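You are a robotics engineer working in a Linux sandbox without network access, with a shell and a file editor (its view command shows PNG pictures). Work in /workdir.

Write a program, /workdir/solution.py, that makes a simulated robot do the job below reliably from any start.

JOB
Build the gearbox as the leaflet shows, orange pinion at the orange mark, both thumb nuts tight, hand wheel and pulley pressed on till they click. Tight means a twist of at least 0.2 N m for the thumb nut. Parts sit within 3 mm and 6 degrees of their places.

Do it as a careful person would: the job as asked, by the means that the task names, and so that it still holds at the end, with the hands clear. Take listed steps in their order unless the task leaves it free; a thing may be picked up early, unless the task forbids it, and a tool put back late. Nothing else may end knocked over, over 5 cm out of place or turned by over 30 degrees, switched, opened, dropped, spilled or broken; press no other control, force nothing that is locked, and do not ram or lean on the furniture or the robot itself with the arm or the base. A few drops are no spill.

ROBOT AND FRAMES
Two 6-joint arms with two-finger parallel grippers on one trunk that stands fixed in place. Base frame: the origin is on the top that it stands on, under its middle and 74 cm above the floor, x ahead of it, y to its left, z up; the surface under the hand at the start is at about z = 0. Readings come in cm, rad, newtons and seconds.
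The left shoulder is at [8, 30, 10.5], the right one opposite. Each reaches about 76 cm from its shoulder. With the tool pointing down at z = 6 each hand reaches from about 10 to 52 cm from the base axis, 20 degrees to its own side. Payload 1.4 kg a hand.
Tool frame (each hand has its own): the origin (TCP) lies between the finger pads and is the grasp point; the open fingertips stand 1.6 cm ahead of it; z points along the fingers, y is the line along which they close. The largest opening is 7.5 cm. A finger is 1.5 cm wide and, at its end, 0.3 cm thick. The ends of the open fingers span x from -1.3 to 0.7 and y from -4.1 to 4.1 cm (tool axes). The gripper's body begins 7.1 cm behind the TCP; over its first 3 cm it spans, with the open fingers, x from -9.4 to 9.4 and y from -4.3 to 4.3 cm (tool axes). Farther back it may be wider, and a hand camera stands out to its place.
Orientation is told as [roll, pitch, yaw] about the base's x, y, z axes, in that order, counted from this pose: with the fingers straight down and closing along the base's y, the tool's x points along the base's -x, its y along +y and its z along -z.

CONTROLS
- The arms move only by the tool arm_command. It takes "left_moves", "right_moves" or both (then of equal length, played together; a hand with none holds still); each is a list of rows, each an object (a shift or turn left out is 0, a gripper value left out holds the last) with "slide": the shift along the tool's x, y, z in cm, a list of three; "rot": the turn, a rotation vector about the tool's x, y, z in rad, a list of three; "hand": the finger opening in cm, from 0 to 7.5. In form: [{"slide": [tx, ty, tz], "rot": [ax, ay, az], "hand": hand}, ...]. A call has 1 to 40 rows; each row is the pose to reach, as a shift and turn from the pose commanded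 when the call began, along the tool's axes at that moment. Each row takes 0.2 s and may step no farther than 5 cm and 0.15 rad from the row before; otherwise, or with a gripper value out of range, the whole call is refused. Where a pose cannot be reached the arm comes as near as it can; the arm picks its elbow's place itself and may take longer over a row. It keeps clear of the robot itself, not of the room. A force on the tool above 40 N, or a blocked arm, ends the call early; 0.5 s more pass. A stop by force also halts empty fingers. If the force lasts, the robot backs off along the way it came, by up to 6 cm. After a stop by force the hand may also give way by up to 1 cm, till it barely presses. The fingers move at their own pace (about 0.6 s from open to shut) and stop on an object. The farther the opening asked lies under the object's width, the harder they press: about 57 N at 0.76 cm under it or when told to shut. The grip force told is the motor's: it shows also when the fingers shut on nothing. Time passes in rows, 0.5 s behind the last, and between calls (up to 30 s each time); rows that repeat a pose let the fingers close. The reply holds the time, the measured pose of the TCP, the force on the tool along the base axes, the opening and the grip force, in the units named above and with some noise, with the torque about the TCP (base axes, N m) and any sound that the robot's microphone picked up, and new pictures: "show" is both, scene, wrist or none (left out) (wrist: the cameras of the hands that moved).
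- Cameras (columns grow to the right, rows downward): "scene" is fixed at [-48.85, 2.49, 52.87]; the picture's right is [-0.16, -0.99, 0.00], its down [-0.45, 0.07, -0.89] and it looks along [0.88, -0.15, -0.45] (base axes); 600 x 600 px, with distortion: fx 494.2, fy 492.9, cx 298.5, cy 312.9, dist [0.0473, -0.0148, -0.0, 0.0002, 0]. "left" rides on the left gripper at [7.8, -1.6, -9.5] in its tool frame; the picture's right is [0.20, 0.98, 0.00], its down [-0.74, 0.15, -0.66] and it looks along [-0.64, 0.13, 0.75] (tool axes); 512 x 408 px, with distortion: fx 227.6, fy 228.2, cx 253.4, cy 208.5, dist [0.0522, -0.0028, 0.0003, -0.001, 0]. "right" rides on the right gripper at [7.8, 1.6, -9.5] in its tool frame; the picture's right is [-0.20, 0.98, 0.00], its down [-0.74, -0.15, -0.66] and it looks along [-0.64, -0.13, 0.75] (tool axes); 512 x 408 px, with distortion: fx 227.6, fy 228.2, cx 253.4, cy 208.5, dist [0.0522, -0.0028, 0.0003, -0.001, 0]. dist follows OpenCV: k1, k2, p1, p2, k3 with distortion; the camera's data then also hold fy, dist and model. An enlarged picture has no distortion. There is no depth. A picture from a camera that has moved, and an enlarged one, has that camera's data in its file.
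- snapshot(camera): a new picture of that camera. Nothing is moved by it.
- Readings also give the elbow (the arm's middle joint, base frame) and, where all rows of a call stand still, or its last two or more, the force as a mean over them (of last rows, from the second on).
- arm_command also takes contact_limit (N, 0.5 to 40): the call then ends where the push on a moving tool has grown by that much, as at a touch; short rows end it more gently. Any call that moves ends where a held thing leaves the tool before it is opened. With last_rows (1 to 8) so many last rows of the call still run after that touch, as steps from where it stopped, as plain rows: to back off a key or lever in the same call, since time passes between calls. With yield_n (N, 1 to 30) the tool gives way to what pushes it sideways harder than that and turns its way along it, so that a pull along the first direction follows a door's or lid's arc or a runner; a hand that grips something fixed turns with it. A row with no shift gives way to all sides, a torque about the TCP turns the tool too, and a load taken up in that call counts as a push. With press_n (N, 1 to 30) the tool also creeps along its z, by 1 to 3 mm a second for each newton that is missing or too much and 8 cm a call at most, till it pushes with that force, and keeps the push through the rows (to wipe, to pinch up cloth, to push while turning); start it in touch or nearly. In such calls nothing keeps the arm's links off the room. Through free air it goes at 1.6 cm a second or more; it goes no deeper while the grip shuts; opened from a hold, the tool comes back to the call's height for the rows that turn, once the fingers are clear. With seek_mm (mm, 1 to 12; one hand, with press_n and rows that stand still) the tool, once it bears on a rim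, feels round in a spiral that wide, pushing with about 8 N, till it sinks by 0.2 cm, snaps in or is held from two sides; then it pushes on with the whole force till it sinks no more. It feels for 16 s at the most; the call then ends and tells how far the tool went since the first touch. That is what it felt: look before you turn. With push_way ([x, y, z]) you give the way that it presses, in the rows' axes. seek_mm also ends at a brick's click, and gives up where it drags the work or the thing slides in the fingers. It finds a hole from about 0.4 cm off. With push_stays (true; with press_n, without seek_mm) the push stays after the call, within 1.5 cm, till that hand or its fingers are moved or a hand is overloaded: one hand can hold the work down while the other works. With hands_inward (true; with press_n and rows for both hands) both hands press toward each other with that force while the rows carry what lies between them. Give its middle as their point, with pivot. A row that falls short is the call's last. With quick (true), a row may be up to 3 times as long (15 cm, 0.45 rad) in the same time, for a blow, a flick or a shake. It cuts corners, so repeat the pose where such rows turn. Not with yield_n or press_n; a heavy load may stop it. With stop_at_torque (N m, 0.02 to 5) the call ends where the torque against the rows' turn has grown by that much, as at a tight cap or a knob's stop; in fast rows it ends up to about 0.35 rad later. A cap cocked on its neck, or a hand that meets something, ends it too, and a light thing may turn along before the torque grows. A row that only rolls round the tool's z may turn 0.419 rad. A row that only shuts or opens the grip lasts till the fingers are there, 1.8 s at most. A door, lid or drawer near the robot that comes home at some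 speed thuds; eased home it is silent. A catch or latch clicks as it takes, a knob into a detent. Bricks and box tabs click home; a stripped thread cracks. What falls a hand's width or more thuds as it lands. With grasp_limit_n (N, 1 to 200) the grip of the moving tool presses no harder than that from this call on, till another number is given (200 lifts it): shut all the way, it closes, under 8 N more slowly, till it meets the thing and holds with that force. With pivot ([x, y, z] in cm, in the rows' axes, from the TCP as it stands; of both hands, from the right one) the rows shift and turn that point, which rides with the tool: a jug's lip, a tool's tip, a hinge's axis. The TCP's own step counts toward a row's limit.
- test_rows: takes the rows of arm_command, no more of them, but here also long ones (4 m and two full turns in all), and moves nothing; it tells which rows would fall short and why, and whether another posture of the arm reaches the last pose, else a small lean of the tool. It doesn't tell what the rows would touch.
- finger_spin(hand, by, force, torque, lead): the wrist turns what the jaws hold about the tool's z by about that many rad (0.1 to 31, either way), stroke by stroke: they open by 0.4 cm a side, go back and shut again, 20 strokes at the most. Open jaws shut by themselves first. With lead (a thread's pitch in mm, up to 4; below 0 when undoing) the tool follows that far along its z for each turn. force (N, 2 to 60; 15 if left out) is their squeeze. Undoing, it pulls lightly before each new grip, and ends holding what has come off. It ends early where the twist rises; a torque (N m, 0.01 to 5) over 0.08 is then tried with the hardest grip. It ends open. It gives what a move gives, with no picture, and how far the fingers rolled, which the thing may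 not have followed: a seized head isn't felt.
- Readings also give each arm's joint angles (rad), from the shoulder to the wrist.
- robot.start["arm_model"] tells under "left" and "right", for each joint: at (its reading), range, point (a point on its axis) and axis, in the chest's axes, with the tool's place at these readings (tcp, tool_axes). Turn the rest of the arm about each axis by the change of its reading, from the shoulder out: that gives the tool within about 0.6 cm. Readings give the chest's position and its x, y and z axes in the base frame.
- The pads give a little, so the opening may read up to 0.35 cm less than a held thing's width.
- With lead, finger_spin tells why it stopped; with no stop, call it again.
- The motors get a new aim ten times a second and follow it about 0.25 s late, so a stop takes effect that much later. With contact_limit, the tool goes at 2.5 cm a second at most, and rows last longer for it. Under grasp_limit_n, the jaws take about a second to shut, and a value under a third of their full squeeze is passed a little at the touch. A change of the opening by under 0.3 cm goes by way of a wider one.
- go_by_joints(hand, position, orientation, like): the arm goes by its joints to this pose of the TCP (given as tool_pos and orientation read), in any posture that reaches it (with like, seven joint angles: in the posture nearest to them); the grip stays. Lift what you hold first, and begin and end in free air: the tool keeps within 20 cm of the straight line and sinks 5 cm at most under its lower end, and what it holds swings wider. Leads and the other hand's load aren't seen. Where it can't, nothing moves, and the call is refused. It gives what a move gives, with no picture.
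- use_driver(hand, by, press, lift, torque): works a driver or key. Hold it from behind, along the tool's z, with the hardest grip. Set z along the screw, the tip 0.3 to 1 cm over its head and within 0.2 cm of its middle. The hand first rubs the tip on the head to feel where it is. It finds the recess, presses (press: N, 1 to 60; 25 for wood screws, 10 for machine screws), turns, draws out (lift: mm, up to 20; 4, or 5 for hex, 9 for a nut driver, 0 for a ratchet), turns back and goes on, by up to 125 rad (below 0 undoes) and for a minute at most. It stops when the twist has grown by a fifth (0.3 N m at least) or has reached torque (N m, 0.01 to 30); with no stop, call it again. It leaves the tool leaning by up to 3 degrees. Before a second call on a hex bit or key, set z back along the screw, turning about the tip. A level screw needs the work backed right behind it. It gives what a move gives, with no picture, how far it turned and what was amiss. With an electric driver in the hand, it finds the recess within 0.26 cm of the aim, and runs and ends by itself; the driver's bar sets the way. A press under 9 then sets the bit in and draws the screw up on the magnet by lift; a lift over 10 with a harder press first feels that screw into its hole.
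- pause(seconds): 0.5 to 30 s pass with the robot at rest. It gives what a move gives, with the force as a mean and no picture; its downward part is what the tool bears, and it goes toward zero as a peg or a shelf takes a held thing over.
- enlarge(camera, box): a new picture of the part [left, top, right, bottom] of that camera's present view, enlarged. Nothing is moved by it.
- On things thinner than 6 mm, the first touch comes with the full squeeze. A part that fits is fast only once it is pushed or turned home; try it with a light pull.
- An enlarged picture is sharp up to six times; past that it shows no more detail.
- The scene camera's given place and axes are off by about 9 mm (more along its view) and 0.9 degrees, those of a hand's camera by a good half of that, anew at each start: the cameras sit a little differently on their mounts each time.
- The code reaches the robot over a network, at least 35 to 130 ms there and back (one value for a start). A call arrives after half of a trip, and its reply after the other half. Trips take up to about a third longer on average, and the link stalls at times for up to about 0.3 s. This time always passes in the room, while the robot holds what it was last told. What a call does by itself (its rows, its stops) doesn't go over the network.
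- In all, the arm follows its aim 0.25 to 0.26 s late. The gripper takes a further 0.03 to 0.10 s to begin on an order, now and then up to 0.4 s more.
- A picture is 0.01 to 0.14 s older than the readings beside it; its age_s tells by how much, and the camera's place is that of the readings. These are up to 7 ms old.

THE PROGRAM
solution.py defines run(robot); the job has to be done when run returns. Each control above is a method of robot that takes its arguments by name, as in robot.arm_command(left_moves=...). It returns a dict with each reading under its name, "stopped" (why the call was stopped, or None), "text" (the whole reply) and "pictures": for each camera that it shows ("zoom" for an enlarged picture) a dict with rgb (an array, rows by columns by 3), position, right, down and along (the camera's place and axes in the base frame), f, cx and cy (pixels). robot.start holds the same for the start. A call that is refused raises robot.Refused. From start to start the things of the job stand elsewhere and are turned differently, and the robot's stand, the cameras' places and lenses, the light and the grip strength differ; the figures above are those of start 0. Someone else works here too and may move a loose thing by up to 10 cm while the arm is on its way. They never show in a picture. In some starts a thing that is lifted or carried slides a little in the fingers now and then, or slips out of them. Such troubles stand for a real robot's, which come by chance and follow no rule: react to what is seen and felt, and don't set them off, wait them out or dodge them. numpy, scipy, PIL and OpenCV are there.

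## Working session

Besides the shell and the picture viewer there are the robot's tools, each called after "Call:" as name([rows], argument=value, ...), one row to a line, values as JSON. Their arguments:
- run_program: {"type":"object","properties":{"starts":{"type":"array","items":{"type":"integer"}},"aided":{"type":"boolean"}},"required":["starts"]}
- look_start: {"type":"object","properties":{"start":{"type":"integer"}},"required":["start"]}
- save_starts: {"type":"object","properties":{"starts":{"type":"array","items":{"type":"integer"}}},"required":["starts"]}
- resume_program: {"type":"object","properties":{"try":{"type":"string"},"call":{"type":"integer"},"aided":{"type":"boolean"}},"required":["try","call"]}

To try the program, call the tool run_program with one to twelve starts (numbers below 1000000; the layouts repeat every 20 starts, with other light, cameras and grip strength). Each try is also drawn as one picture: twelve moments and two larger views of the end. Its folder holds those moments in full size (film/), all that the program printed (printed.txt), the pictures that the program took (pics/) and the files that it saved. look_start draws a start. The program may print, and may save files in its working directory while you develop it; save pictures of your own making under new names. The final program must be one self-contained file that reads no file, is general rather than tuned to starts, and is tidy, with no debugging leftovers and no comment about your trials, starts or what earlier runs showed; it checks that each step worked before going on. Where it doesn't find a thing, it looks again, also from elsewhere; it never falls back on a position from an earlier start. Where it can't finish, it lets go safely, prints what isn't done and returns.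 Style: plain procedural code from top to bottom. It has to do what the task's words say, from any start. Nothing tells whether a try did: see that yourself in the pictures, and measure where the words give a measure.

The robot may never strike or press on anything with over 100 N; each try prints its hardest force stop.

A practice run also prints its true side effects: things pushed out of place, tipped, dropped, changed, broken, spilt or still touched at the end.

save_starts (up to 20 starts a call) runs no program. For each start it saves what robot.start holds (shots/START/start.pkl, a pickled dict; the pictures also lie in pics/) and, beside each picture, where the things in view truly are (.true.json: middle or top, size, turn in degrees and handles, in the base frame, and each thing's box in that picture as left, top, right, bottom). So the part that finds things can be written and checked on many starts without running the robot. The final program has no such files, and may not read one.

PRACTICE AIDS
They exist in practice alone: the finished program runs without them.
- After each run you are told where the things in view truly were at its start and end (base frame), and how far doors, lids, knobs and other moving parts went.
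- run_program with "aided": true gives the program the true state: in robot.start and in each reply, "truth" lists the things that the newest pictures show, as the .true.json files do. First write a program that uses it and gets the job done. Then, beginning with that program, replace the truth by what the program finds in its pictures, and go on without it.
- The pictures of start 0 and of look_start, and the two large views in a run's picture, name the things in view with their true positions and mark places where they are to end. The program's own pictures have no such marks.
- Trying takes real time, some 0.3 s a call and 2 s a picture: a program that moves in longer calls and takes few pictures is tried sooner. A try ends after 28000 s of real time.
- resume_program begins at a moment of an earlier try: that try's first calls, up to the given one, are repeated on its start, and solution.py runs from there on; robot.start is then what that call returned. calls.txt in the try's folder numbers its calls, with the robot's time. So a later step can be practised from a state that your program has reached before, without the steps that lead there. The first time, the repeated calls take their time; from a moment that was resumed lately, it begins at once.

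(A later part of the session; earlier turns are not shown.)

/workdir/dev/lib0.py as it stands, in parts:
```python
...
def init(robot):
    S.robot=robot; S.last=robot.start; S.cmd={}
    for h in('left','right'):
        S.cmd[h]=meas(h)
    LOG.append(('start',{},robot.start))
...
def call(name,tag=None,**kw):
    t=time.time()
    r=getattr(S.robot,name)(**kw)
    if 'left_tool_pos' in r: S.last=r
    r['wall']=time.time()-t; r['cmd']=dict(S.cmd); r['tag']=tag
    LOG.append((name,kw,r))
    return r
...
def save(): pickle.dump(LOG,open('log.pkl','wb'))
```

```bash
cd /workdir; d=$(ls -d runs/* | tail -1); ls $d $d/pics; cat $d/printed.txt
```

```text
runs/003_start8:
calls.txt
film
film.png
log.pkl
pics
printed.txt
solution.py

runs/003_start8/pics:
000_left.json
000_left.png
000_right.json
000_right.png
000_scene.json
000_scene.png
005_left.json
005_left.png
006_zoom.json
006_zoom.png
007_zoom.json
007_zoom.png
/workdir/runs/003_start8 ['.link', 'solution.py', 'printed.txt', 'pics'] True
go wall 1.18 2.2 (array([-0.15, -0.08,  0.  ]), array([-1.34, -0.19,  0.74])) [-5.0, 3.7, -3.6] [0.745, 0.361, 0.0, 1.375, 1.388, 1.557, -0.042] None
time: 2.2
left_tool_pos: [29.85, 7.92, 13.0]
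left_orientation: [-0.014, -0.019, -0.787]
left_wrist_force: [-5.0, 3.7, -3.6]
left_wrist_torque: [0.02, -0.06, 0.08]
left_finger_gap: 7.5
left_grasp_force: 0.1
left_joint angles: [0.745, 0.361, 0.0, 1.375, 1.388, 1.557, -0.042]
left_elbow: [14.06, 22.6, 34.95]
right_tool_pos: [39.83, -29.54, 12.22]
right_orientation: [0.01, 0.018, -0.004]
right_wrist_force: [0.0, -0.2, 0.4]
right_wrist_torque: [0.02, -0.01, 0.0]
right_finger_gap: 7.49
right_grasp_force: 0.1
right_joint angles: [0.007, 0.452, 0.0, 1.283, 1.424, 1.56, 0.012]
right_elbow: [19.37, -29.8, 34.18]
left joints allow a turn about the tool's z of: [2.094, -2.094]
chest position: [0.01, 0.01, 10.5]
chest axes: [[1.0, 0.0, 0.0], [0.0, 1.0, 0.0], [0.0, 0.0, 1.0]]
pause wall 0.76 3.8 (array([-0.27,  0.01, -0.03]), array([-0.81,  0.01,  0.4 ])) [-4.6, 5.0, -2.8] [0.747, 0.363, 0.0, 1.375, 1.395, 1.56, -0.044] None
pause wall 1.16 6.3 (array([-0.25, -0.01, -0.02]), array([-0.81,  0.01,  0.4 ])) [-3.5, 4.2, -3.3] [0.747, 0.363, 0.0, 1.374, 1.395, 1.56, -0.044] None
1.3537898063659668 taken
0.4921457767486572 (410, 512, 3)
0.5219154357910156 (410, 512, 3)
0 1 wall 0.47 7.3 [30.1  8.  13. ] [29.77, 8.02, 13.01] [-0.01, -0.01, -0.791] [-5.2, 4.8, -3.3] [0.747, 0.363, 0.0, 1.372, 1.396, 1.56, -0.044]
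0 1 wall 0.43 8.1 [30.2  8.  13. ] [29.92, 7.96, 13.02] [-0.01, -0.01, -0.791] [-5.6, 4.2, -3.2] [0.745, 0.368, 0.0, 1.363, 1.398, 1.56, -0.045]
0 1 wall 0.43 8.8 [30.3  8.  13. ] [29.98, 7.92, 13.08] [-0.01, -0.012, -0.791] [-4.6, 5.2, -4.1] [0.745, 0.372, 0.0, 1.358, 1.401, 1.56, -0.047]
0 1 wall 0.44 9.6 [30.4  8.  13. ] [30.05, 7.88, 13.13] [-0.011, -0.012, -0.793] [-5.4, 4.0, -3.1] [0.744, 0.375, 0.0, 1.351, 1.403, 1.56, -0.047]
0 1 wall 0.48 10.4 [30.5  8.  13. ] [30.1, 7.85, 13.06] [-0.011, -0.011, -0.793] [-5.8, 4.3, -3.5] [0.744, 0.379, 0.0, 1.349, 1.403, 1.56, -0.049]
0 1 wall 0.55 11.2 [30.6  8.  13. ] [30.15, 7.84, 13.09] [-0.011, -0.012, -0.794] [-5.0, 4.0, -3.3] [0.744, 0.38, 0.0, 1.346, 1.405, 1.56, -0.051]
0 1 wall 0.46 11.9 [30.7  8.  13. ] [30.28, 7.78, 13.12] [-0.01, -0.012, -0.796] [-6.7, 3.8, -3.6] [0.744, 0.384, 0.0, 1.339, 1.407, 1.56, -0.052]
0 1 wall 1.13 12.7 [30.8  8.  13. ] [30.33, 7.81, 13.06] [-0.01, -0.01, -0.796] [-5.4, 4.5, -3.8] [0.74, 0.386, 0.0, 1.339, 1.407, 1.56, -0.054]
0 -1 wall 0.44 13.5 [30.7  8.  13. ] [30.35, 7.79, 13.1] [-0.01, -0.012, -0.796] [-6.0, 5.3, -3.8] [0.74, 0.386, 0.0, 1.337, 1.408, 1.56, -0.056]
0 -1 wall 0.43 14.2 [30.6  8.  13. ] [30.34, 7.8, 13.1] [-0.01, -0.01, -0.796] [-5.5, 4.6, -3.5] [0.74, 0.386, 0.0, 1.337, 1.408, 1.56, -0.056]
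0 -1 wall 0.46 15.0 [30.5  8.  13. ] [30.34, 7.79, 13.11] [-0.01, -0.012, -0.796] [-3.7, 3.0, -2.0] [0.74, 0.386, 0.0, 1.337, 1.408, 1.56, -0.054]
0 -1 wall 0.47 15.8 [30.4  8.  13. ] [30.33, 7.76, 13.11] [-0.01, -0.012, -0.796] [-0.7, 1.0, -0.1] [0.742, 0.386, 0.0, 1.337, 1.407, 1.56, -0.054]
0 -1 wall 0.45 16.6 [30.3  8.  13. ] [30.32, 7.75, 13.12] [-0.011, -0.012, -0.798] [-0.6, 0.4, -0.4] [0.744, 0.386, 0.0, 1.337, 1.407, 1.56, -0.054]
0 -1 wall 0.49 17.4 [30.2  8.  13. ] [30.28, 7.71, 13.12] [-0.011, -0.012, -0.8] [0.9, -1.0, 0.3] [0.745, 0.386, 0.0, 1.337, 1.407, 1.56, -0.054]
0 -1 wall 1.16 18.2 [30.1  8.  13. ] [30.26, 7.72, 13.09] [-0.011, -0.012, -0.8] [2.0, -1.1, 1.7] [0.745, 0.386, 0.0, 1.337, 1.407, 1.56, -0.054]
0 -1 wall 0.61 18.9 [30.  8. 13.] [30.23, 7.72, 13.07] [-0.011, -0.01, -0.8] [3.2, -1.5, 2.7] [0.745, 0.386, 0.0, 1.339, 1.407, 1.56, -0.054]
0 -1 wall 0.61 19.7 [29.9  8.  13. ] [30.19, 7.75, 13.03] [-0.01, -0.009, -0.799] [3.8, -3.0, 2.6] [0.745, 0.384, 0.0, 1.342, 1.407, 1.56, -0.054]
0 -1 wall 0.65 20.5 [29.8  8.  13. ] [30.09, 7.81, 12.96] [-0.01, -0.005, -0.801] [4.1, -3.4, 2.5] [0.747, 0.384, 0.0, 1.346, 1.407, 1.56, -0.054]
0 -1 wall 0.55 21.3 [29.7  8.  13. ] [30.06, 7.82, 12.93] [-0.01, -0.004, -0.801] [4.1, -2.6, 1.6] [0.747, 0.384, 0.0, 1.347, 1.407, 1.56, -0.054]
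0 -1 wall 0.56 22.0 [29.6  8.  13. ] [29.9, 7.93, 12.77] [-0.011, 0.005, -0.801] [4.8, -2.5, 3.2] [0.747, 0.384, 0.0, 1.356, 1.407, 1.56, -0.054]
0 1 wall 0.72 22.8 [29.7  8.  13. ] [29.82, 7.93, 12.73] [-0.01, 0.007, -0.801] [2.7, -2.4, 0.4] [0.749, 0.384, 0.0, 1.358, 1.407, 1.56, -0.052]
0 1 wall 1.29 23.6 [29.8  8.  13. ] [29.83, 7.93, 12.73] [-0.01, 0.007, -0.801] [2.3, -1.1, 1.8] [0.749, 0.384, 0.0, 1.358, 1.407, 1.56, -0.052]
0 1 wall 0.63 24.4 [29.9  8.  13. ] [29.85, 7.96, 12.73] [-0.01, 0.007, -0.801] [0.5, -0.4, -1.1] [0.747, 0.384, 0.0, 1.358, 1.407, 1.56, -0.052]
0 1 wall 0.59 25.1 [30.  8. 13.] [29.86, 7.96, 12.72] [-0.01, 0.007, -0.801] [-0.6, 1.8, -0.3] [0.747, 0.384, 0.0, 1.358, 1.407, 1.56, -0.052]
1 1 wall 0.59 25.9 [30.   8.1 13. ] [29.87, 7.96, 12.73] [-0.01, 0.007, -0.801] [0.6, -1.7, -1.0] [0.747, 0.384, 0.0, 1.358, 1.407, 1.56, -0.052]
1 1 wall 0.54 26.7 [30.   8.2 13. ] [29.91, 8.0, 12.72] [-0.01, 0.007, -0.799] [2.7, -1.7, 0.4] [0.745, 0.384, 0.0, 1.358, 1.407, 1.56, -0.054]
1 1 wall 0.62 27.4 [30.   8.3 13. ] [29.95, 8.04, 12.72] [-0.01, 0.007, -0.798] [2.4, -3.2, 0.8] [0.744, 0.384, 0.0, 1.358, 1.407, 1.56, -0.054]
1 1 wall 0.61 28.2 [30.   8.4 13. ] [29.97, 8.05, 12.73] [-0.01, 0.007, -0.798] [3.3, -3.1, 1.7] [0.744, 0.384, 0.0, 1.358, 1.407, 1.56, -0.054]
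1 1 wall 1.35 29.0 [30.   8.5 13. ] [29.98, 8.06, 12.73] [-0.01, 0.007, -0.798] [3.9, -2.9, 2.1] [0.744, 0.384, 0.0, 1.358, 1.407, 1.56, -0.054]
1 1 wall 0.65 29.8 [30.   8.6 13. ] [29.93, 8.12, 12.66] [-0.01, 0.009, -0.798] [4.4, -5.3, 2.4] [0.744, 0.384, 0.0, 1.361, 1.407, 1.56, -0.054]
1 1 wall 0.63 30.5 [30.   8.7 13. ] [29.88, 8.28, 12.53] [-0.01, 0.015, -0.796] [4.5, -5.6, 1.9] [0.74, 0.384, 0.0, 1.368, 1.407, 1.56, -0.056]
1 1 wall 0.54 31.3 [30.   8.8 13. ] [29.88, 8.29, 12.53] [-0.01, 0.015, -0.796] [4.1, -4.8, 2.1] [0.74, 0.382, 0.0, 1.368, 1.407, 1.56, -0.056]
1 -1 wall 0.60 32.1 [30.   8.7 13. ] [29.88, 8.3, 12.53] [-0.01, 0.015, -0.796] [4.7, -6.0, 2.4] [0.74, 0.382, 0.0, 1.368, 1.407, 1.56, -0.056]
1 -1 wall 0.54 32.9 [30.   8.6 13. ] [29.88, 8.3, 12.52] [-0.01, 0.015, -0.796] [2.7, -4.0, 1.0] [0.74, 0.382, 0.0, 1.368, 1.407, 1.56, -0.056]
1 -1 wall 0.51 33.6 [30.   8.5 13. ] [29.87, 8.29, 12.53] [-0.01, 0.015, -0.796] [1.8, -2.4, 0.9] [0.74, 0.382, 0.0, 1.368, 1.407, 1.56, -0.056]
1 -1 wall 1.35 34.4 [30.   8.4 13. ] [29.85, 8.27, 12.53] [-0.01, 0.015, -0.796] [1.3, -1.3, 0.8] [0.742, 0.382, 0.0, 1.368, 1.407, 1.56, -0.056]
1 -1 wall 0.65 35.2 [30.   8.3 13. ] [29.8, 8.26, 12.54] [-0.01, 0.016, -0.798] [0.5, -0.5, -0.1] [0.742, 0.382, 0.0, 1.368, 1.407, 1.56, -0.054]
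1 -1 wall 0.56 35.9 [30.   8.2 13. ] [29.78, 8.24, 12.54] [-0.01, 0.016, -0.798] [0.7, -0.2, -0.6] [0.744, 0.382, 0.0, 1.368, 1.407, 1.56, -0.054]
1 -1 wall 0.71 36.7 [30.   8.1 13. ] [29.78, 8.19, 12.52] [-0.01, 0.016, -0.799] [-1.3, 2.0, -1.9] [0.745, 0.382, 0.0, 1.368, 1.407, 1.56, -0.054]
1 -1 wall 0.56 37.5 [30.  8. 13.] [29.77, 8.18, 12.52] [-0.01, 0.016, -0.799] [-3.4, 3.6, -3.6] [0.745, 0.384, 0.0, 1.368, 1.407, 1.56, -0.054]
1 -1 wall 0.57 38.3 [30.   7.9 13. ] [29.77, 8.17, 12.53] [-0.01, 0.016, -0.799] [-2.4, 3.0, -3.0] [0.745, 0.384, 0.0, 1.367, 1.407, 1.56, -0.054]
1 -1 wall 0.52 39.0 [30.   7.8 13. ] [29.83, 8.11, 12.65] [-0.01, 0.012, -0.799] [-3.1, 3.8, -3.7] [0.745, 0.384, 0.0, 1.363, 1.407, 1.56, -0.054]
1 -1 wall 1.18 39.8 [30.   7.7 13. ] [29.85, 7.96, 12.73] [-0.011, 0.007, -0.801] [-2.7, 5.0, -2.7] [0.749, 0.384, 0.0, 1.358, 1.407, 1.56, -0.054]
1 -1 wall 0.59 40.6 [30.   7.6 13. ] [29.9, 7.91, 12.78] [-0.01, 0.004, -0.801] [-2.8, 4.9, -4.0] [0.749, 0.384, 0.0, 1.354, 1.408, 1.56, -0.054]
1 1 wall 0.61 41.4 [30.   7.7 13. ] [29.91, 7.91, 12.78] [-0.01, 0.004, -0.801] [-3.8, 4.9, -3.4] [0.749, 0.384, 0.0, 1.354, 1.408, 1.56, -0.054]
1 1 wall 0.53 42.1 [30.   7.8 13. ] [29.91, 7.91, 12.79] [-0.01, 0.004, -0.801] [-3.1, 3.1, -2.4] [0.749, 0.384, 0.0, 1.354, 1.408, 1.56, -0.054]
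1 1 wall 0.53 42.9 [30.   7.9 13. ] [29.91, 7.91, 12.8] [-0.01, 0.004, -0.801] [-1.8, 2.2, -1.2] [0.749, 0.384, 0.0, 1.354, 1.408, 1.56, -0.054]
1 1 wall 0.53 43.7 [30.  8. 13.] [29.95, 7.94, 12.8] [-0.01, 0.004, -0.801] [0.5, 0.7, -0.3] [0.747, 0.384, 0.0, 1.354, 1.407, 1.56, -0.054]
2 1 wall 0.53 44.5 [30.   8.  13.1] [29.95, 7.94, 12.8] [-0.01, 0.004, -0.801] [0.7, 0.3, -0.2] [0.747, 0.384, 0.0, 1.354, 1.407, 1.56, -0.054]
2 1 wall 1.18 45.2 [30.   8.  13.2] [29.95, 7.95, 12.81] [-0.01, 0.004, -0.801] [-1.1, 1.6, -2.3] [0.747, 0.384, 0.0, 1.354, 1.408, 1.56, -0.054]
2 1 wall 0.51 46.0 [30.   8.  13.3] [29.96, 7.97, 12.84] [-0.01, 0.004, -0.801] [-2.8, 1.9, -2.7] [0.747, 0.384, 0.0, 1.354, 1.41, 1.56, -0.054]
2 1 wall 0.72 46.9 [30.   8.  13.4] [29.84, 8.04, 12.86] [-0.01, 0.009, -0.801] [-2.9, 2.1, -4.2] [0.747, 0.384, 0.0, 1.353, 1.414, 1.56, -0.054]
2 1 wall 0.64 47.6 [30.   8.  13.5] [29.89, 8.01, 12.97] [-0.01, 0.007, -0.801] [-3.3, 3.0, -3.3] [0.747, 0.384, 0.0, 1.349, 1.415, 1.56, -0.054]
2 1 wall 0.56 48.4 [30.   8.  13.6] [29.84, 8.01, 13.13] [-0.01, 0.007, -0.801] [-2.9, 1.9, -3.3] [0.747, 0.384, 0.0, 1.342, 1.422, 1.56, -0.054]
2 1 wall 0.59 49.2 [30.   8.  13.7] [29.89, 8.02, 13.26] [-0.011, 0.005, -0.801] [-3.3, 3.0, -2.8] [0.747, 0.384, 0.0, 1.337, 1.428, 1.562, -0.054]
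2 1 wall 0.54 50.0 [30.   8.  13.8] [29.89, 7.98, 13.41] [-0.011, 0.003, -0.801] [-3.2, 3.5, -3.8] [0.747, 0.384, 0.0, 1.33, 1.431, 1.562, -0.054]
2 -1 wall 1.23 50.8 [30.   8.  13.7] [29.87, 7.96, 13.41] [-0.011, 0.003, -0.801] [-0.8, 0.7, -1.2] [0.747, 0.384, 0.0, 1.33, 1.431, 1.562, -0.054]
2 -1 wall 0.63 51.5 [30.   8.  13.6] [29.87, 7.95, 13.41] [-0.011, 0.003, -0.801] [-0.9, 0.9, -1.8] [0.747, 0.384, 0.0, 1.33, 1.431, 1.562, -0.054]
2 -1 wall 0.63 52.3 [30.   8.  13.5] [29.88, 7.94, 13.41] [-0.011, 0.003, -0.801] [-0.6, 0.8, 0.2] [0.747, 0.384, 0.0, 1.33, 1.431, 1.562, -0.054]
2 -1 wall 0.62 53.1 [30.   8.  13.4] [29.89, 7.93, 13.41] [-0.011, 0.002, -0.801] [0.9, -0.1, 0.7] [0.749, 0.384, 0.0, 1.33, 1.429, 1.562, -0.054]
2 -1 wall 0.53 53.8 [30.   8.  13.3] [29.91, 7.95, 13.4] [-0.009, 0.002, -0.801] [1.9, -1.8, 1.0] [0.747, 0.384, 0.0, 1.332, 1.429, 1.562, -0.054]
2 -1 wall 0.46 54.6 [30.   8.  13.2] [29.9, 7.93, 13.39] [-0.009, 0.002, -0.801] [2.5, -1.9, 1.1] [0.747, 0.384, 0.0, 1.332, 1.429, 1.562, -0.054]
2 -1 wall 0.57 55.4 [30.   8.  13.1] [29.92, 7.96, 13.28] [-0.009, 0.002, -0.801] [2.6, -1.3, 2.7] [0.747, 0.384, 0.0, 1.335, 1.426, 1.562, -0.054]
2 -1 wall 1.25 56.1 [30.  8. 13.] [29.96, 7.89, 13.29] [-0.009, 0.0, -0.801] [2.4, -2.1, 3.3] [0.747, 0.384, 0.0, 1.335, 1.422, 1.562, -0.054]
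2 -1 wall 0.66 56.9 [30.   8.  12.9] [29.97, 7.9, 13.15] [-0.009, 0.0, -0.801] [2.9, -2.7, 1.5] [0.747, 0.384, 0.0, 1.34, 1.417, 1.562, -0.054]
2 -1 wall 0.50 57.7 [30.   8.  12.8] [29.94, 7.91, 13.04] [-0.009, 0.002, -0.801] [4.0, -2.7, 2.5] [0.747, 0.382, 0.0, 1.346, 1.415, 1.562, -0.054]
2 -1 wall 0.50 58.5 [30.   8.  12.7] [29.96, 7.92, 12.92] [-0.009, 0.0, -0.801] [2.8, -2.4, 3.2] [0.747, 0.382, 0.0, 1.349, 1.41, 1.562, -0.054]
2 -1 wall 0.53 59.2 [30.   8.  12.6] [29.95, 7.93, 12.75] [-0.009, 0.002, -0.801] [2.0, -1.7, 1.9] [0.747, 0.382, 0.0, 1.358, 1.403, 1.562, -0.054]
2 1 wall 0.50 60.0 [30.   8.  12.7] [29.95, 7.91, 12.75] [-0.009, 0.0, -0.801] [2.3, -1.8, 1.5] [0.747, 0.382, 0.0, 1.358, 1.403, 1.562, -0.054]
2 1 wall 0.48 60.8 [30.   8.  12.8] [29.96, 7.93, 12.75] [-0.009, 0.002, -0.801] [0.5, 0.0, 0.0] [0.747, 0.382, 0.0, 1.358, 1.403, 1.562, -0.054]
2 1 wall 1.08 61.6 [30.   8.  12.9] [29.96, 7.94, 12.75] [-0.009, 0.002, -0.801] [-0.2, -0.3, -0.2] [0.747, 0.382, 0.0, 1.358, 1.403, 1.562, -0.054]
2 1 wall 0.44 62.3 [30.  8. 13.] [29.96, 7.95, 12.76] [-0.009, 0.002, -0.801] [-0.8, 1.3, -1.4] [0.747, 0.384, 0.0, 1.356, 1.405, 1.562, -0.054]
```

```bash
cd /workdir; cat > dev/mont.py <<'EOF'
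import sys,cv2,numpy as np
def mont(ims,out,cols=3,labels=None,scale=1.0):
    H=max(i.shape[0] for i in ims); W=max(i.shape[1] for i in ims)
    rows=(len(ims)+cols-1)//cols
    M=np.zeros((H*rows,W*cols,3),np.uint8)
    for k,i in enumerate(ims):
        if i.ndim==2: i=cv2.cvtColor(i,cv2.COLOR_GRAY2BGR)
        r,c=divmod(k,cols); M[r*H:r*H+i.shape[0],c*W:c*W+i.shape[1]]=i
        if labels: cv2.putText(M,str(labels[k]),(c*W+4,r*H+16),0,0.5,(0,255,255),1)
    if scale!=1: M=cv2.resize(M,None,fx=scale,fy=scale,interpolation=cv2.INTER_AREA)
    cv2.imwrite(out,M)
if __name__=='__main__':
    fs=sys.argv[3:]
    mont([cv2.imread(f) for f in fs],sys.argv[1],int(sys.argv[2]),[f.split('/')[-1] for f in fs])
EOF
python3 dev/mont.py pics/a.png 3 runs/003_start8/pics/00[567]*.png; cat runs/003_start8/pics/00[567]*.json
```

```text
{"position": [23.06, 12.52, 22.41], "right": [0.5545, 0.832, -0.0131], "down": [0.6272, -0.4075, 0.6636], "along": [0.5469, -0.3763, -0.7479], "f": 227.6, "cx": 253.4, "cy": 208.5, "fy": 228.2, "dist": [0.0522, -0.0028, 0.0003, -0.001, 0], "model": "radial", "age_s": 0.039}{"position": [23.06, 12.52, 22.41], "right": [0.5546, 0.832, -0.0131], "down": [0.6272, -0.4075, 0.6636], "along": [0.5469, -0.3763, -0.7479], "f": 462.4, "cx": 250.4, "cy": 408.4, "age_s": 0.042}{"position": [23.06, 12.52, 22.41], "right": [0.5546, 0.832, -0.0131], "down": [0.6272, -0.4075, 0.6636], "along": [0.5469, -0.3763, -0.7479], "f": 1133.8, "cx": 309.5, "cy": 722.9, "age_s": 0.045}
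```

View /workdir/pics/a.png

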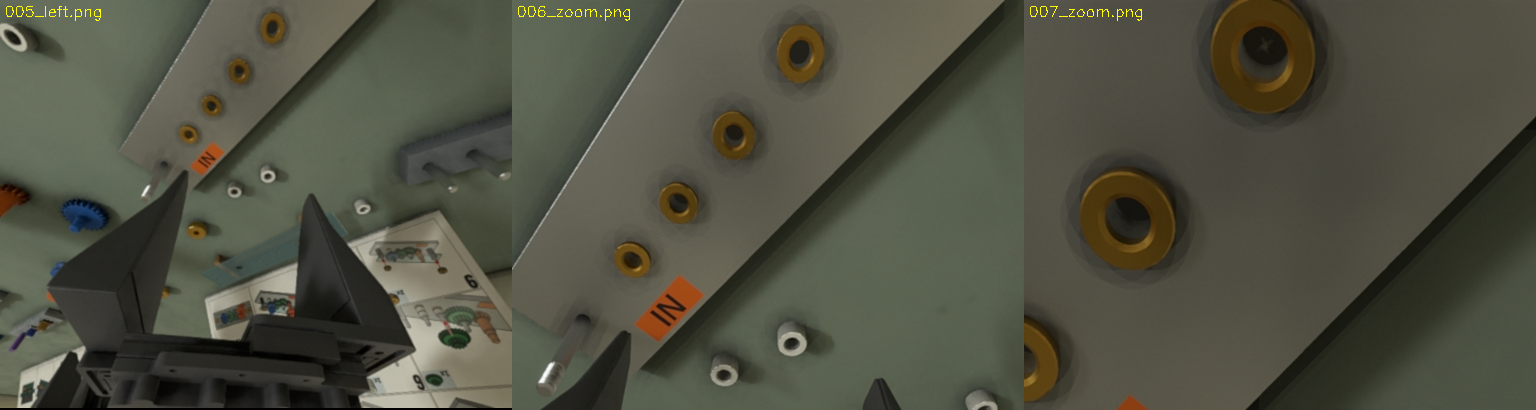

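```bash
cd /workdir; cat > dev/e2.py <<'EOF'
def run(robot):
    init(robot)
    c=robot.start['pictures']['scene']
    if abs(c['position'][0]-115.25)<3:
        pts=[(147,388),(320,443),(433,463),(535,465),(238,510),(410,400),(311,402),(272,262),(310,278),(238,375),(200,315),(365,355)]
    else:
        pts=[(425,368),(398,324),(422,274),(500,286),(327,256),(252,272),(235,197),(340,194),(280,318),(170,345),(120,215),(83,303)]
    for x,y in pts:
        call('enlarge',camera='scene',box=[x-38,y-38,x+38,y+38])
    save()
EOF
cat dev/lib0.py dev/e2.py > solution.py
```

```text
(no output)
```

Call:
run_program(starts=[8,16])

```text
start 8: the program ran to its end; ended at 1 s after 12 calls; force stops 0; side effects: none; picture: runs/004_start8/film.png
truly, at the start (base frame, cm): gearbox base middle [26.0, 7.7, 3.7], turned 100.0 degrees; steel axle middle [46.4, 30.3, 3.2], turned -104.0 degrees; steel axle middle [45.6, 26.8, 3.2], turned -104.0 degrees; steel axle middle [44.7, 23.3, 3.2], turned -104.0 degrees; steel axle middle [43.9, 19.8, 3.2], turned -104.0 degrees; short spacer middle [14.7, -2.9, 0.6], turned 117.0 degrees; short spacer middle [35.3, 1.1, 0.6], turned 124.0 degrees; short spacer middle [47.1, 12.6, 0.6], turned -58.0 degrees; short spacer middle [35.8, 5.6, 0.6], turned -23.0 degrees; pillar sleeve middle [31.0, 27.9, 2.0], turned -34.0 degrees; pillar sleeve middle [44.6, 36.4, 2.0], turned 39.0 degrees; input pinion middle [20.5, -21.1, 2.8], turned -116.0 degrees; double gear middle [34.3, -21.8, 1.2], turned -84.0 degrees; double gear middle [46.5, -33.4, 1.2], turned -67.0 degrees; output gear middle [27.2, -17.7, 1.6], turned -93.0 degrees; acrylic cover middle [47.2, -2.2, 1.9], turned -89.0 degrees
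truly, at the end (base frame, cm): gearbox base middle [26.0, 7.7, 3.7], turned 100.0 degrees; steel axle middle [46.4, 30.3, 3.2], turned -104.0 degrees; steel axle middle [45.6, 26.8, 3.2], turned -104.0 degrees; steel axle middle [44.7, 23.3, 3.2], turned -104.0 degrees; steel axle middle [43.9, 19.8, 3.2], turned -104.0 degrees; short spacer middle [14.7, -2.9, 0.6], turned 117.0 degrees; short spacer middle [35.3, 1.1, 0.6], turned 124.0 degrees; short spacer middle [47.1, 12.6, 0.6], turned -58.0 degrees; short spacer middle [35.8, 5.6, 0.6], turned -23.0 degrees; pillar sleeve middle [31.0, 27.9, 2.0], turned -34.0 degrees; pillar sleeve middle [44.6, 36.4, 2.0], turned 39.0 degrees; input pinion middle [20.5, -21.1, 2.8], turned -116.0 degrees; double gear middle [34.3, -21.8, 1.2], turned -84.0 degrees; double gear middle [46.5, -33.4, 1.2], turned -67.0 degrees; output gear middle [27.2, -17.7, 1.6], turned -93.0 degrees; acrylic cover middle [47.2, -2.2, 1.9], turned -89.0 degrees

start 16: the program ran to its end; ended at 1 s after 12 calls; force stops 0; side effects: none; picture: runs/004_start16/film.png
truly, at the start (base frame, cm): gearbox base middle [32.2, -7.7, 3.7], turned -176.0 degrees; steel axle middle [3.2, 15.5, 3.2], turned -4.0 degrees; steel axle middle [6.8, 15.2, 3.2], turned -4.0 degrees; steel axle middle [10.4, 15.0, 3.2], turned -4.0 degrees; steel axle middle [14.0, 14.7, 3.2], turned -4.0 degrees; short spacer middle [29.8, 5.6, 0.6], turned 135.0 degrees; short spacer middle [10.6, 3.6, 0.6], turned 67.0 degrees; short spacer middle [46.8, 2.1, 0.6], turned -159.0 degrees; short spacer middle [48.9, 11.1, 0.6], turned -151.0 degrees; pillar sleeve middle [5.2, 7.8, 2.0], turned -168.0 degrees; pillar sleeve middle [-7.6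, 13.7, 2.0], turned 20.0 degrees; input pinion middle [39.2, -19.3, 2.8], turned 105.0 degrees; double gear middle [39.8, 4.3, 1.2], turned -133.0 degrees; double gear middle [63.1, 11.9, 1.2], turned -89.0 degrees; output gear middle [55.7, 0.1, 1.6], turned 11.0 degrees; acrylic cover middle [31.0, 13.9, 1.9], turned -1.0 degrees
truly, at the end (base frame, cm): gearbox base middle [32.2, -7.7, 3.7], turned -176.0 degrees; steel axle middle [3.2, 15.5, 3.2], turned -4.0 degrees; steel axle middle [6.8, 15.2, 3.2], turned -4.0 degrees; steel axle middle [10.4, 15.0, 3.2], turned -4.0 degrees; steel axle middle [14.0, 14.7, 3.2], turned -4.0 degrees; short spacer middle [29.8, 5.6, 0.6], turned 135.0 degrees; short spacer middle [10.6, 3.6, 0.6], turned 67.0 degrees; short spacer middle [46.8, 2.1, 0.6], turned -159.0 degrees; short spacer middle [48.9, 11.1, 0.6], turned -151.0 degrees; pillar sleeve middle [5.2, 7.8, 2.0], turned -168.0 degrees; pillar sleeve middle [-7.6, 13.7, 2.0], turned 20.0 degrees; input pinion middle [39.2, -19.3, 2.8], turned 105.0 degrees; double gear middle [39.8, 4.3, 1.2], turned -133.0 degrees; double gear middle [63.1, 11.9, 1.2], turned -89.0 degrees; output gear middle [55.7, 0.1, 1.6], turned 11.0 degrees; acrylic cover middle [31.0, 13.9, 1.9], turned -1.0 degrees
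```

```bash
cd /workdir; ls runs; python3 dev/mont.py pics/a.png 3 runs/*_start16/pics/*zoom.png;  python3 dev/mont.py pics/b.png 3 runs/004_start8/pics/*zoom.png; cat runs/*_start16/pics/001_zoom.json
```

```text
002_start19
003_start8
004_start16
004_start8
{"position": [115.25, -22.65, 51.52], "right": [0.3195, 0.9476, 0.0], "down": [0.441, -0.1487, -0.8851], "along": [-0.8387, 0.2828, -0.4654], "f": 5063.0, "cx": 1491.7, "cy": -292.8, "age_s": 0.021}
```

View /workdir/pics/a.png

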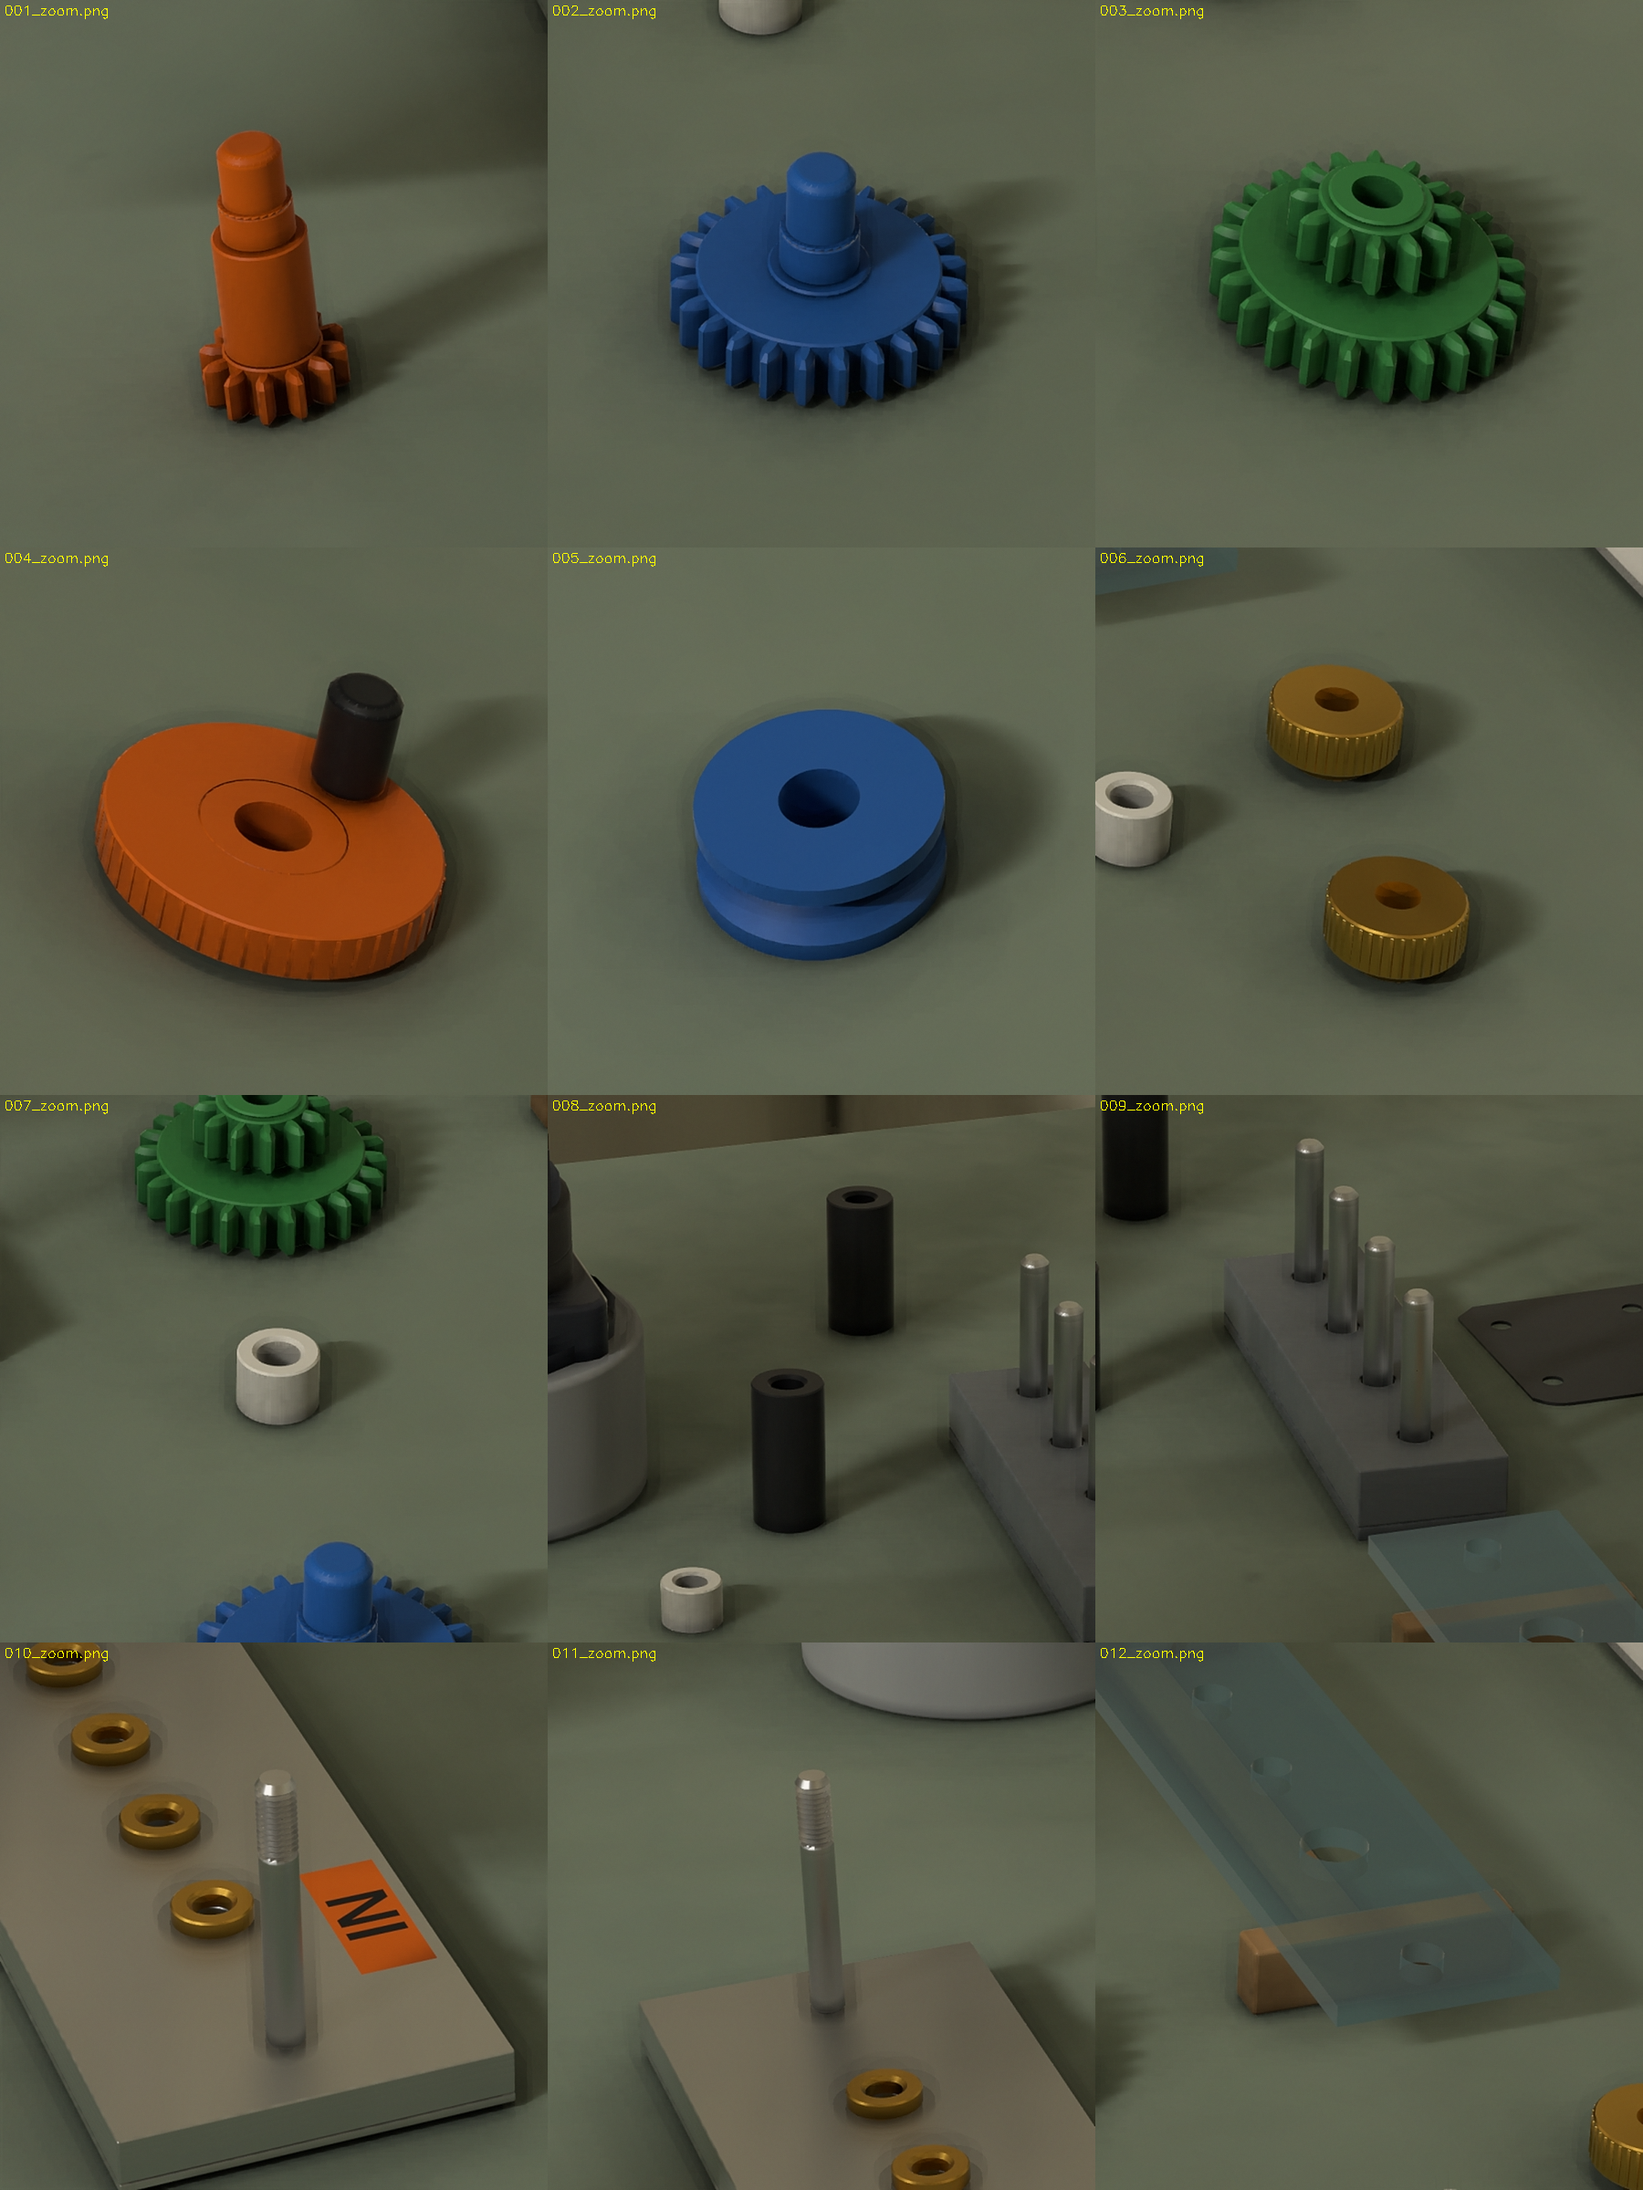

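```bash
cd /workdir; python3 -c "
import sys; sys.path.insert(0,'dev')
from mont import *
import glob
f=sorted(glob.glob('runs/004_start8/pics/*zoom.png'))
mont([cv2.imread(f[i]) for i in (1,2,4,6,7,8,9,10)],'pics/b.png',4,scale=0.7)
"
```

```text
(no output)
```

View /workdir/pics/b.png

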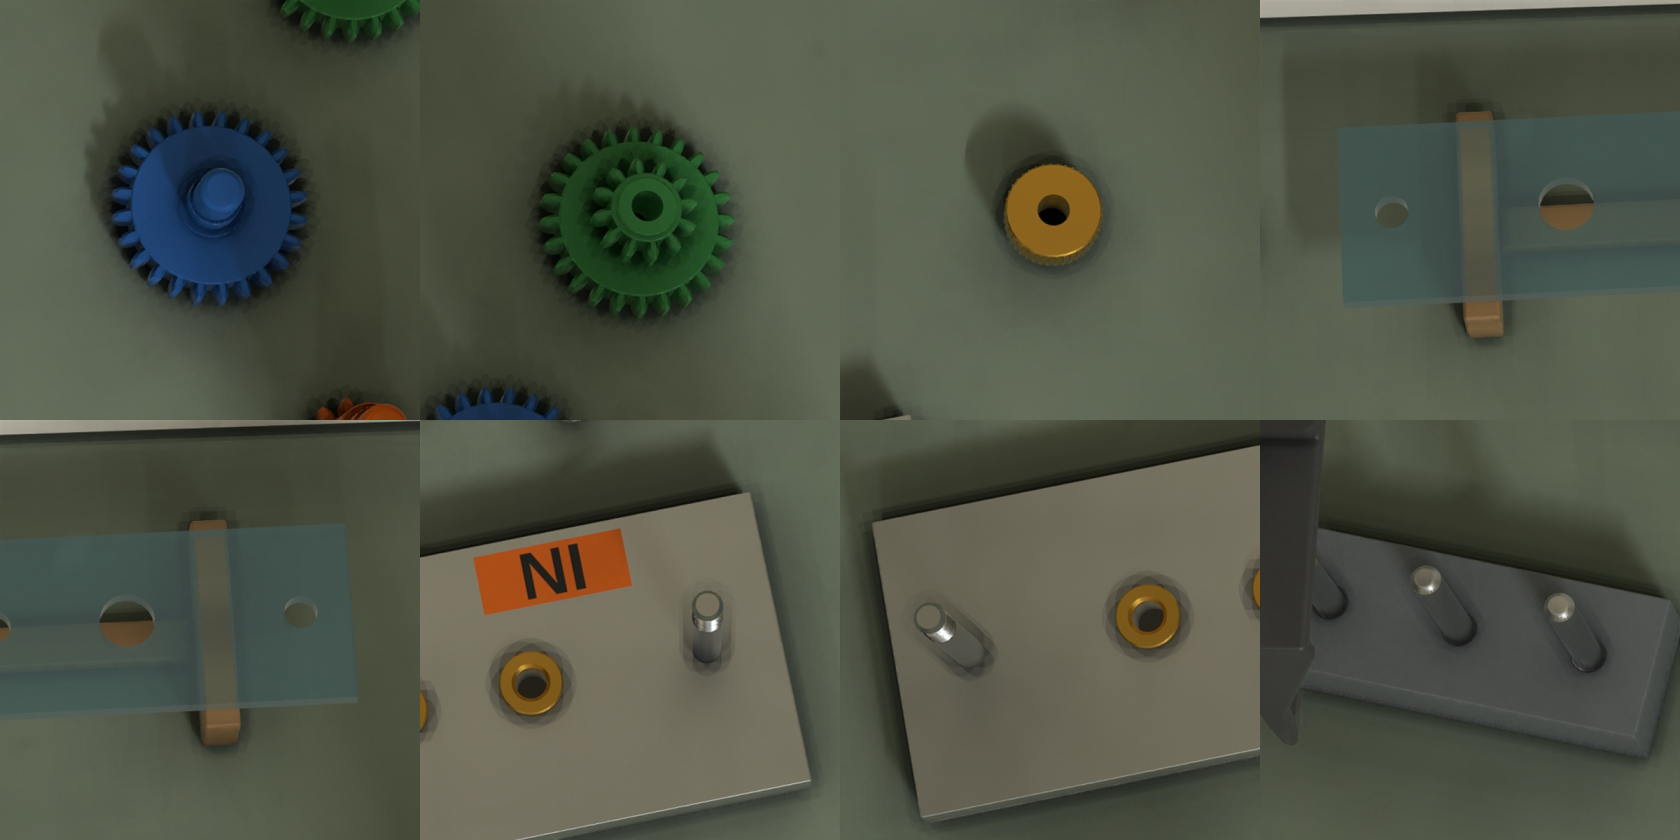

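Call:
save_starts(starts=[20,21,22,23,24,25,26,27,28,29,30,31,32,33,34,35,36,37,38,39])

```text
shots/20: start.pkl, pics/000_scene.true.json, pics/000_right.true.json, pics/000_left.true.json
shots/21: start.pkl, pics/000_scene.true.json, pics/000_right.true.json, pics/000_left.true.json
shots/22: start.pkl, pics/000_scene.true.json, pics/000_right.true.json, pics/000_left.true.json
shots/23: start.pkl, pics/000_scene.true.json, pics/000_right.true.json, pics/000_left.true.json
shots/24: start.pkl, pics/000_scene.true.json, pics/000_right.true.json, pics/000_left.true.json
shots/25: start.pkl, pics/000_scene.true.json, pics/000_right.true.json, pics/000_left.true.json
shots/26: start.pkl, pics/000_scene.true.json, pics/000_right.true.json, pics/000_left.true.json
shots/27: start.pkl, pics/000_scene.true.json, pics/000_right.true.json, pics/000_left.true.json
shots/28: start.pkl, pics/000_scene.true.json, pics/000_right.true.json, pics/000_left.true.json
shots/29: start.pkl, pics/000_scene.true.json, pics/000_right.true.json, pics/000_left.true.json
shots/30: start.pkl, pics/000_scene.true.json, pics/000_right.true.json, pics/000_left.true.json
shots/31: start.pkl, pics/000_scene.true.json, pics/000_right.true.json, pics/000_left.true.json
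shots/32: start.pkl, pics/000_scene.true.json, pics/000_right.true.json, pics/000_left.true.json
shots/33: start.pkl, pics/000_scene.true.json, pics/000_right.true.json, pics/000_left.true.json
shots/34: start.pkl, pics/000_scene.true.json, pics/000_right.true.json, pics/000_left.true.json
shots/35: start.pkl, pics/000_scene.true.json, pics/000_right.true.json, pics/000_left.true.json
start 36: the simulator could not run this start; take another
shots/37: start.pkl, pics/000_scene.true.json, pics/000_right.true.json, pics/000_left.true.json
shots/38: start.pkl, pics/000_scene.true.json, pics/000_right.true.json, pics/000_left.true.json
shots/39: start.pkl, pics/000_scene.true.json, pics/000_right.true.json, pics/000_left.true.json
```

Call:
save_starts(starts=[40,41,42,43,44,45,46,47,48,49,50,51,52,53,54,55,56,57,58,59])

```text
shots/40: start.pkl, pics/000_scene.true.json, pics/000_right.true.json, pics/000_left.true.json
shots/41: start.pkl, pics/000_scene.true.json, pics/000_right.true.json, pics/000_left.true.json
shots/42: start.pkl, pics/000_scene.true.json, pics/000_right.true.json, pics/000_left.true.json
shots/43: start.pkl, pics/000_scene.true.json, pics/000_right.true.json, pics/000_left.true.json
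shots/44: start.pkl, pics/000_scene.true.json, pics/000_right.true.json, pics/000_left.true.json
shots/45: start.pkl, pics/000_scene.true.json, pics/000_right.true.json, pics/000_left.true.json
shots/46: start.pkl, pics/000_scene.true.json, pics/000_right.true.json, pics/000_left.true.json
shots/47: start.pkl, pics/000_scene.true.json, pics/000_right.true.json, pics/000_left.true.json
shots/48: start.pkl, pics/000_scene.true.json, pics/000_right.true.json, pics/000_left.true.json
shots/49: start.pkl, pics/000_scene.true.json, pics/000_right.true.json, pics/000_left.true.json
shots/50: start.pkl, pics/000_scene.true.json, pics/000_right.true.json, pics/000_left.true.json
shots/51: start.pkl, pics/000_scene.true.json, pics/000_right.true.json, pics/000_left.true.json
shots/52: start.pkl, pics/000_scene.true.json, pics/000_right.true.json, pics/000_left.true.json
shots/53: start.pkl, pics/000_scene.true.json, pics/000_right.true.json, pics/000_left.true.json
shots/54: start.pkl, pics/000_scene.true.json, pics/000_right.true.json, pics/000_left.true.json
shots/55: start.pkl, pics/000_scene.true.json, pics/000_right.true.json, pics/000_left.true.json
shots/56: start.pkl, pics/000_scene.true.json, pics/000_right.true.json, pics/000_left.true.json
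shots/57: start.pkl, pics/000_scene.true.json, pics/000_right.true.json, pics/000_left.true.json
shots/58: start.pkl, pics/000_scene.true.json, pics/000_right.true.json, pics/000_left.true.json
shots/59: start.pkl, pics/000_scene.true.json, pics/000_right.true.json, pics/000_left.true.json
```

```bash
cd /workdir; python3 -c "
import sys; sys.path.insert(0,'dev')
from mont import *
mont([cv2.imread(f'shots/{s}/pics/000_right.png') for s in range(60)],'pics/b.png',10,labels=list(range(60)),scale=0.37)
import json,pickle
for s in (1,21,41,8,28,48):
    d=pickle.load(open(f'shots/{s}/start.pkl','rb'))
    t=json.load(open(f'shots/{s}/pics/000_scene.true.json'))
    print(s,d['pictures']['scene']['position'],d['pictures']['right']['f'],d['pictures']['right']['cx'],d['pictures']['right']['dist'],t['things'][0]['centre'],t['things'][0]['yaw'],t['things'][7]['centre'], d['chest position'])
"
```

```text
[ WARN:0@0.226] global loadsave.cpp:275 findDecoder imread_('shots/36/pics/000_right.png'): can't open/read file: check file path/integrity
Traceback (most recent call last):
  File "<string>", line 4, in <module>
    mont([cv2.imread(f'shots/{s}/pics/000_right.png') for s in range(60)],'pics/b.png',10,labels=list(range(60)),scale=0.37)
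    ~~~~^^^^^^^^^^^^^^^^^^^^^^^^^^^^^^^^^^^^^^^^^^^^^^^^^^^^^^^^^^^^^^^^^^^^^^^^^^^^^^^^^^^^^^^^^^^^^^^^^^^^^^^^^^^^^^^^^^^^
  File "/workdir/dev/mont.py", line 3, in mont
    H=max(i.shape[0] for i in ims); W=max(i.shape[1] for i in ims)
  File "/workdir/dev/mont.py", line 3, in <genexpr>
    H=max(i.shape[0] for i in ims); W=max(i.shape[1] for i in ims)
          ^^^^^^^
AttributeError: 'NoneType' object has no attribute 'shape'
```

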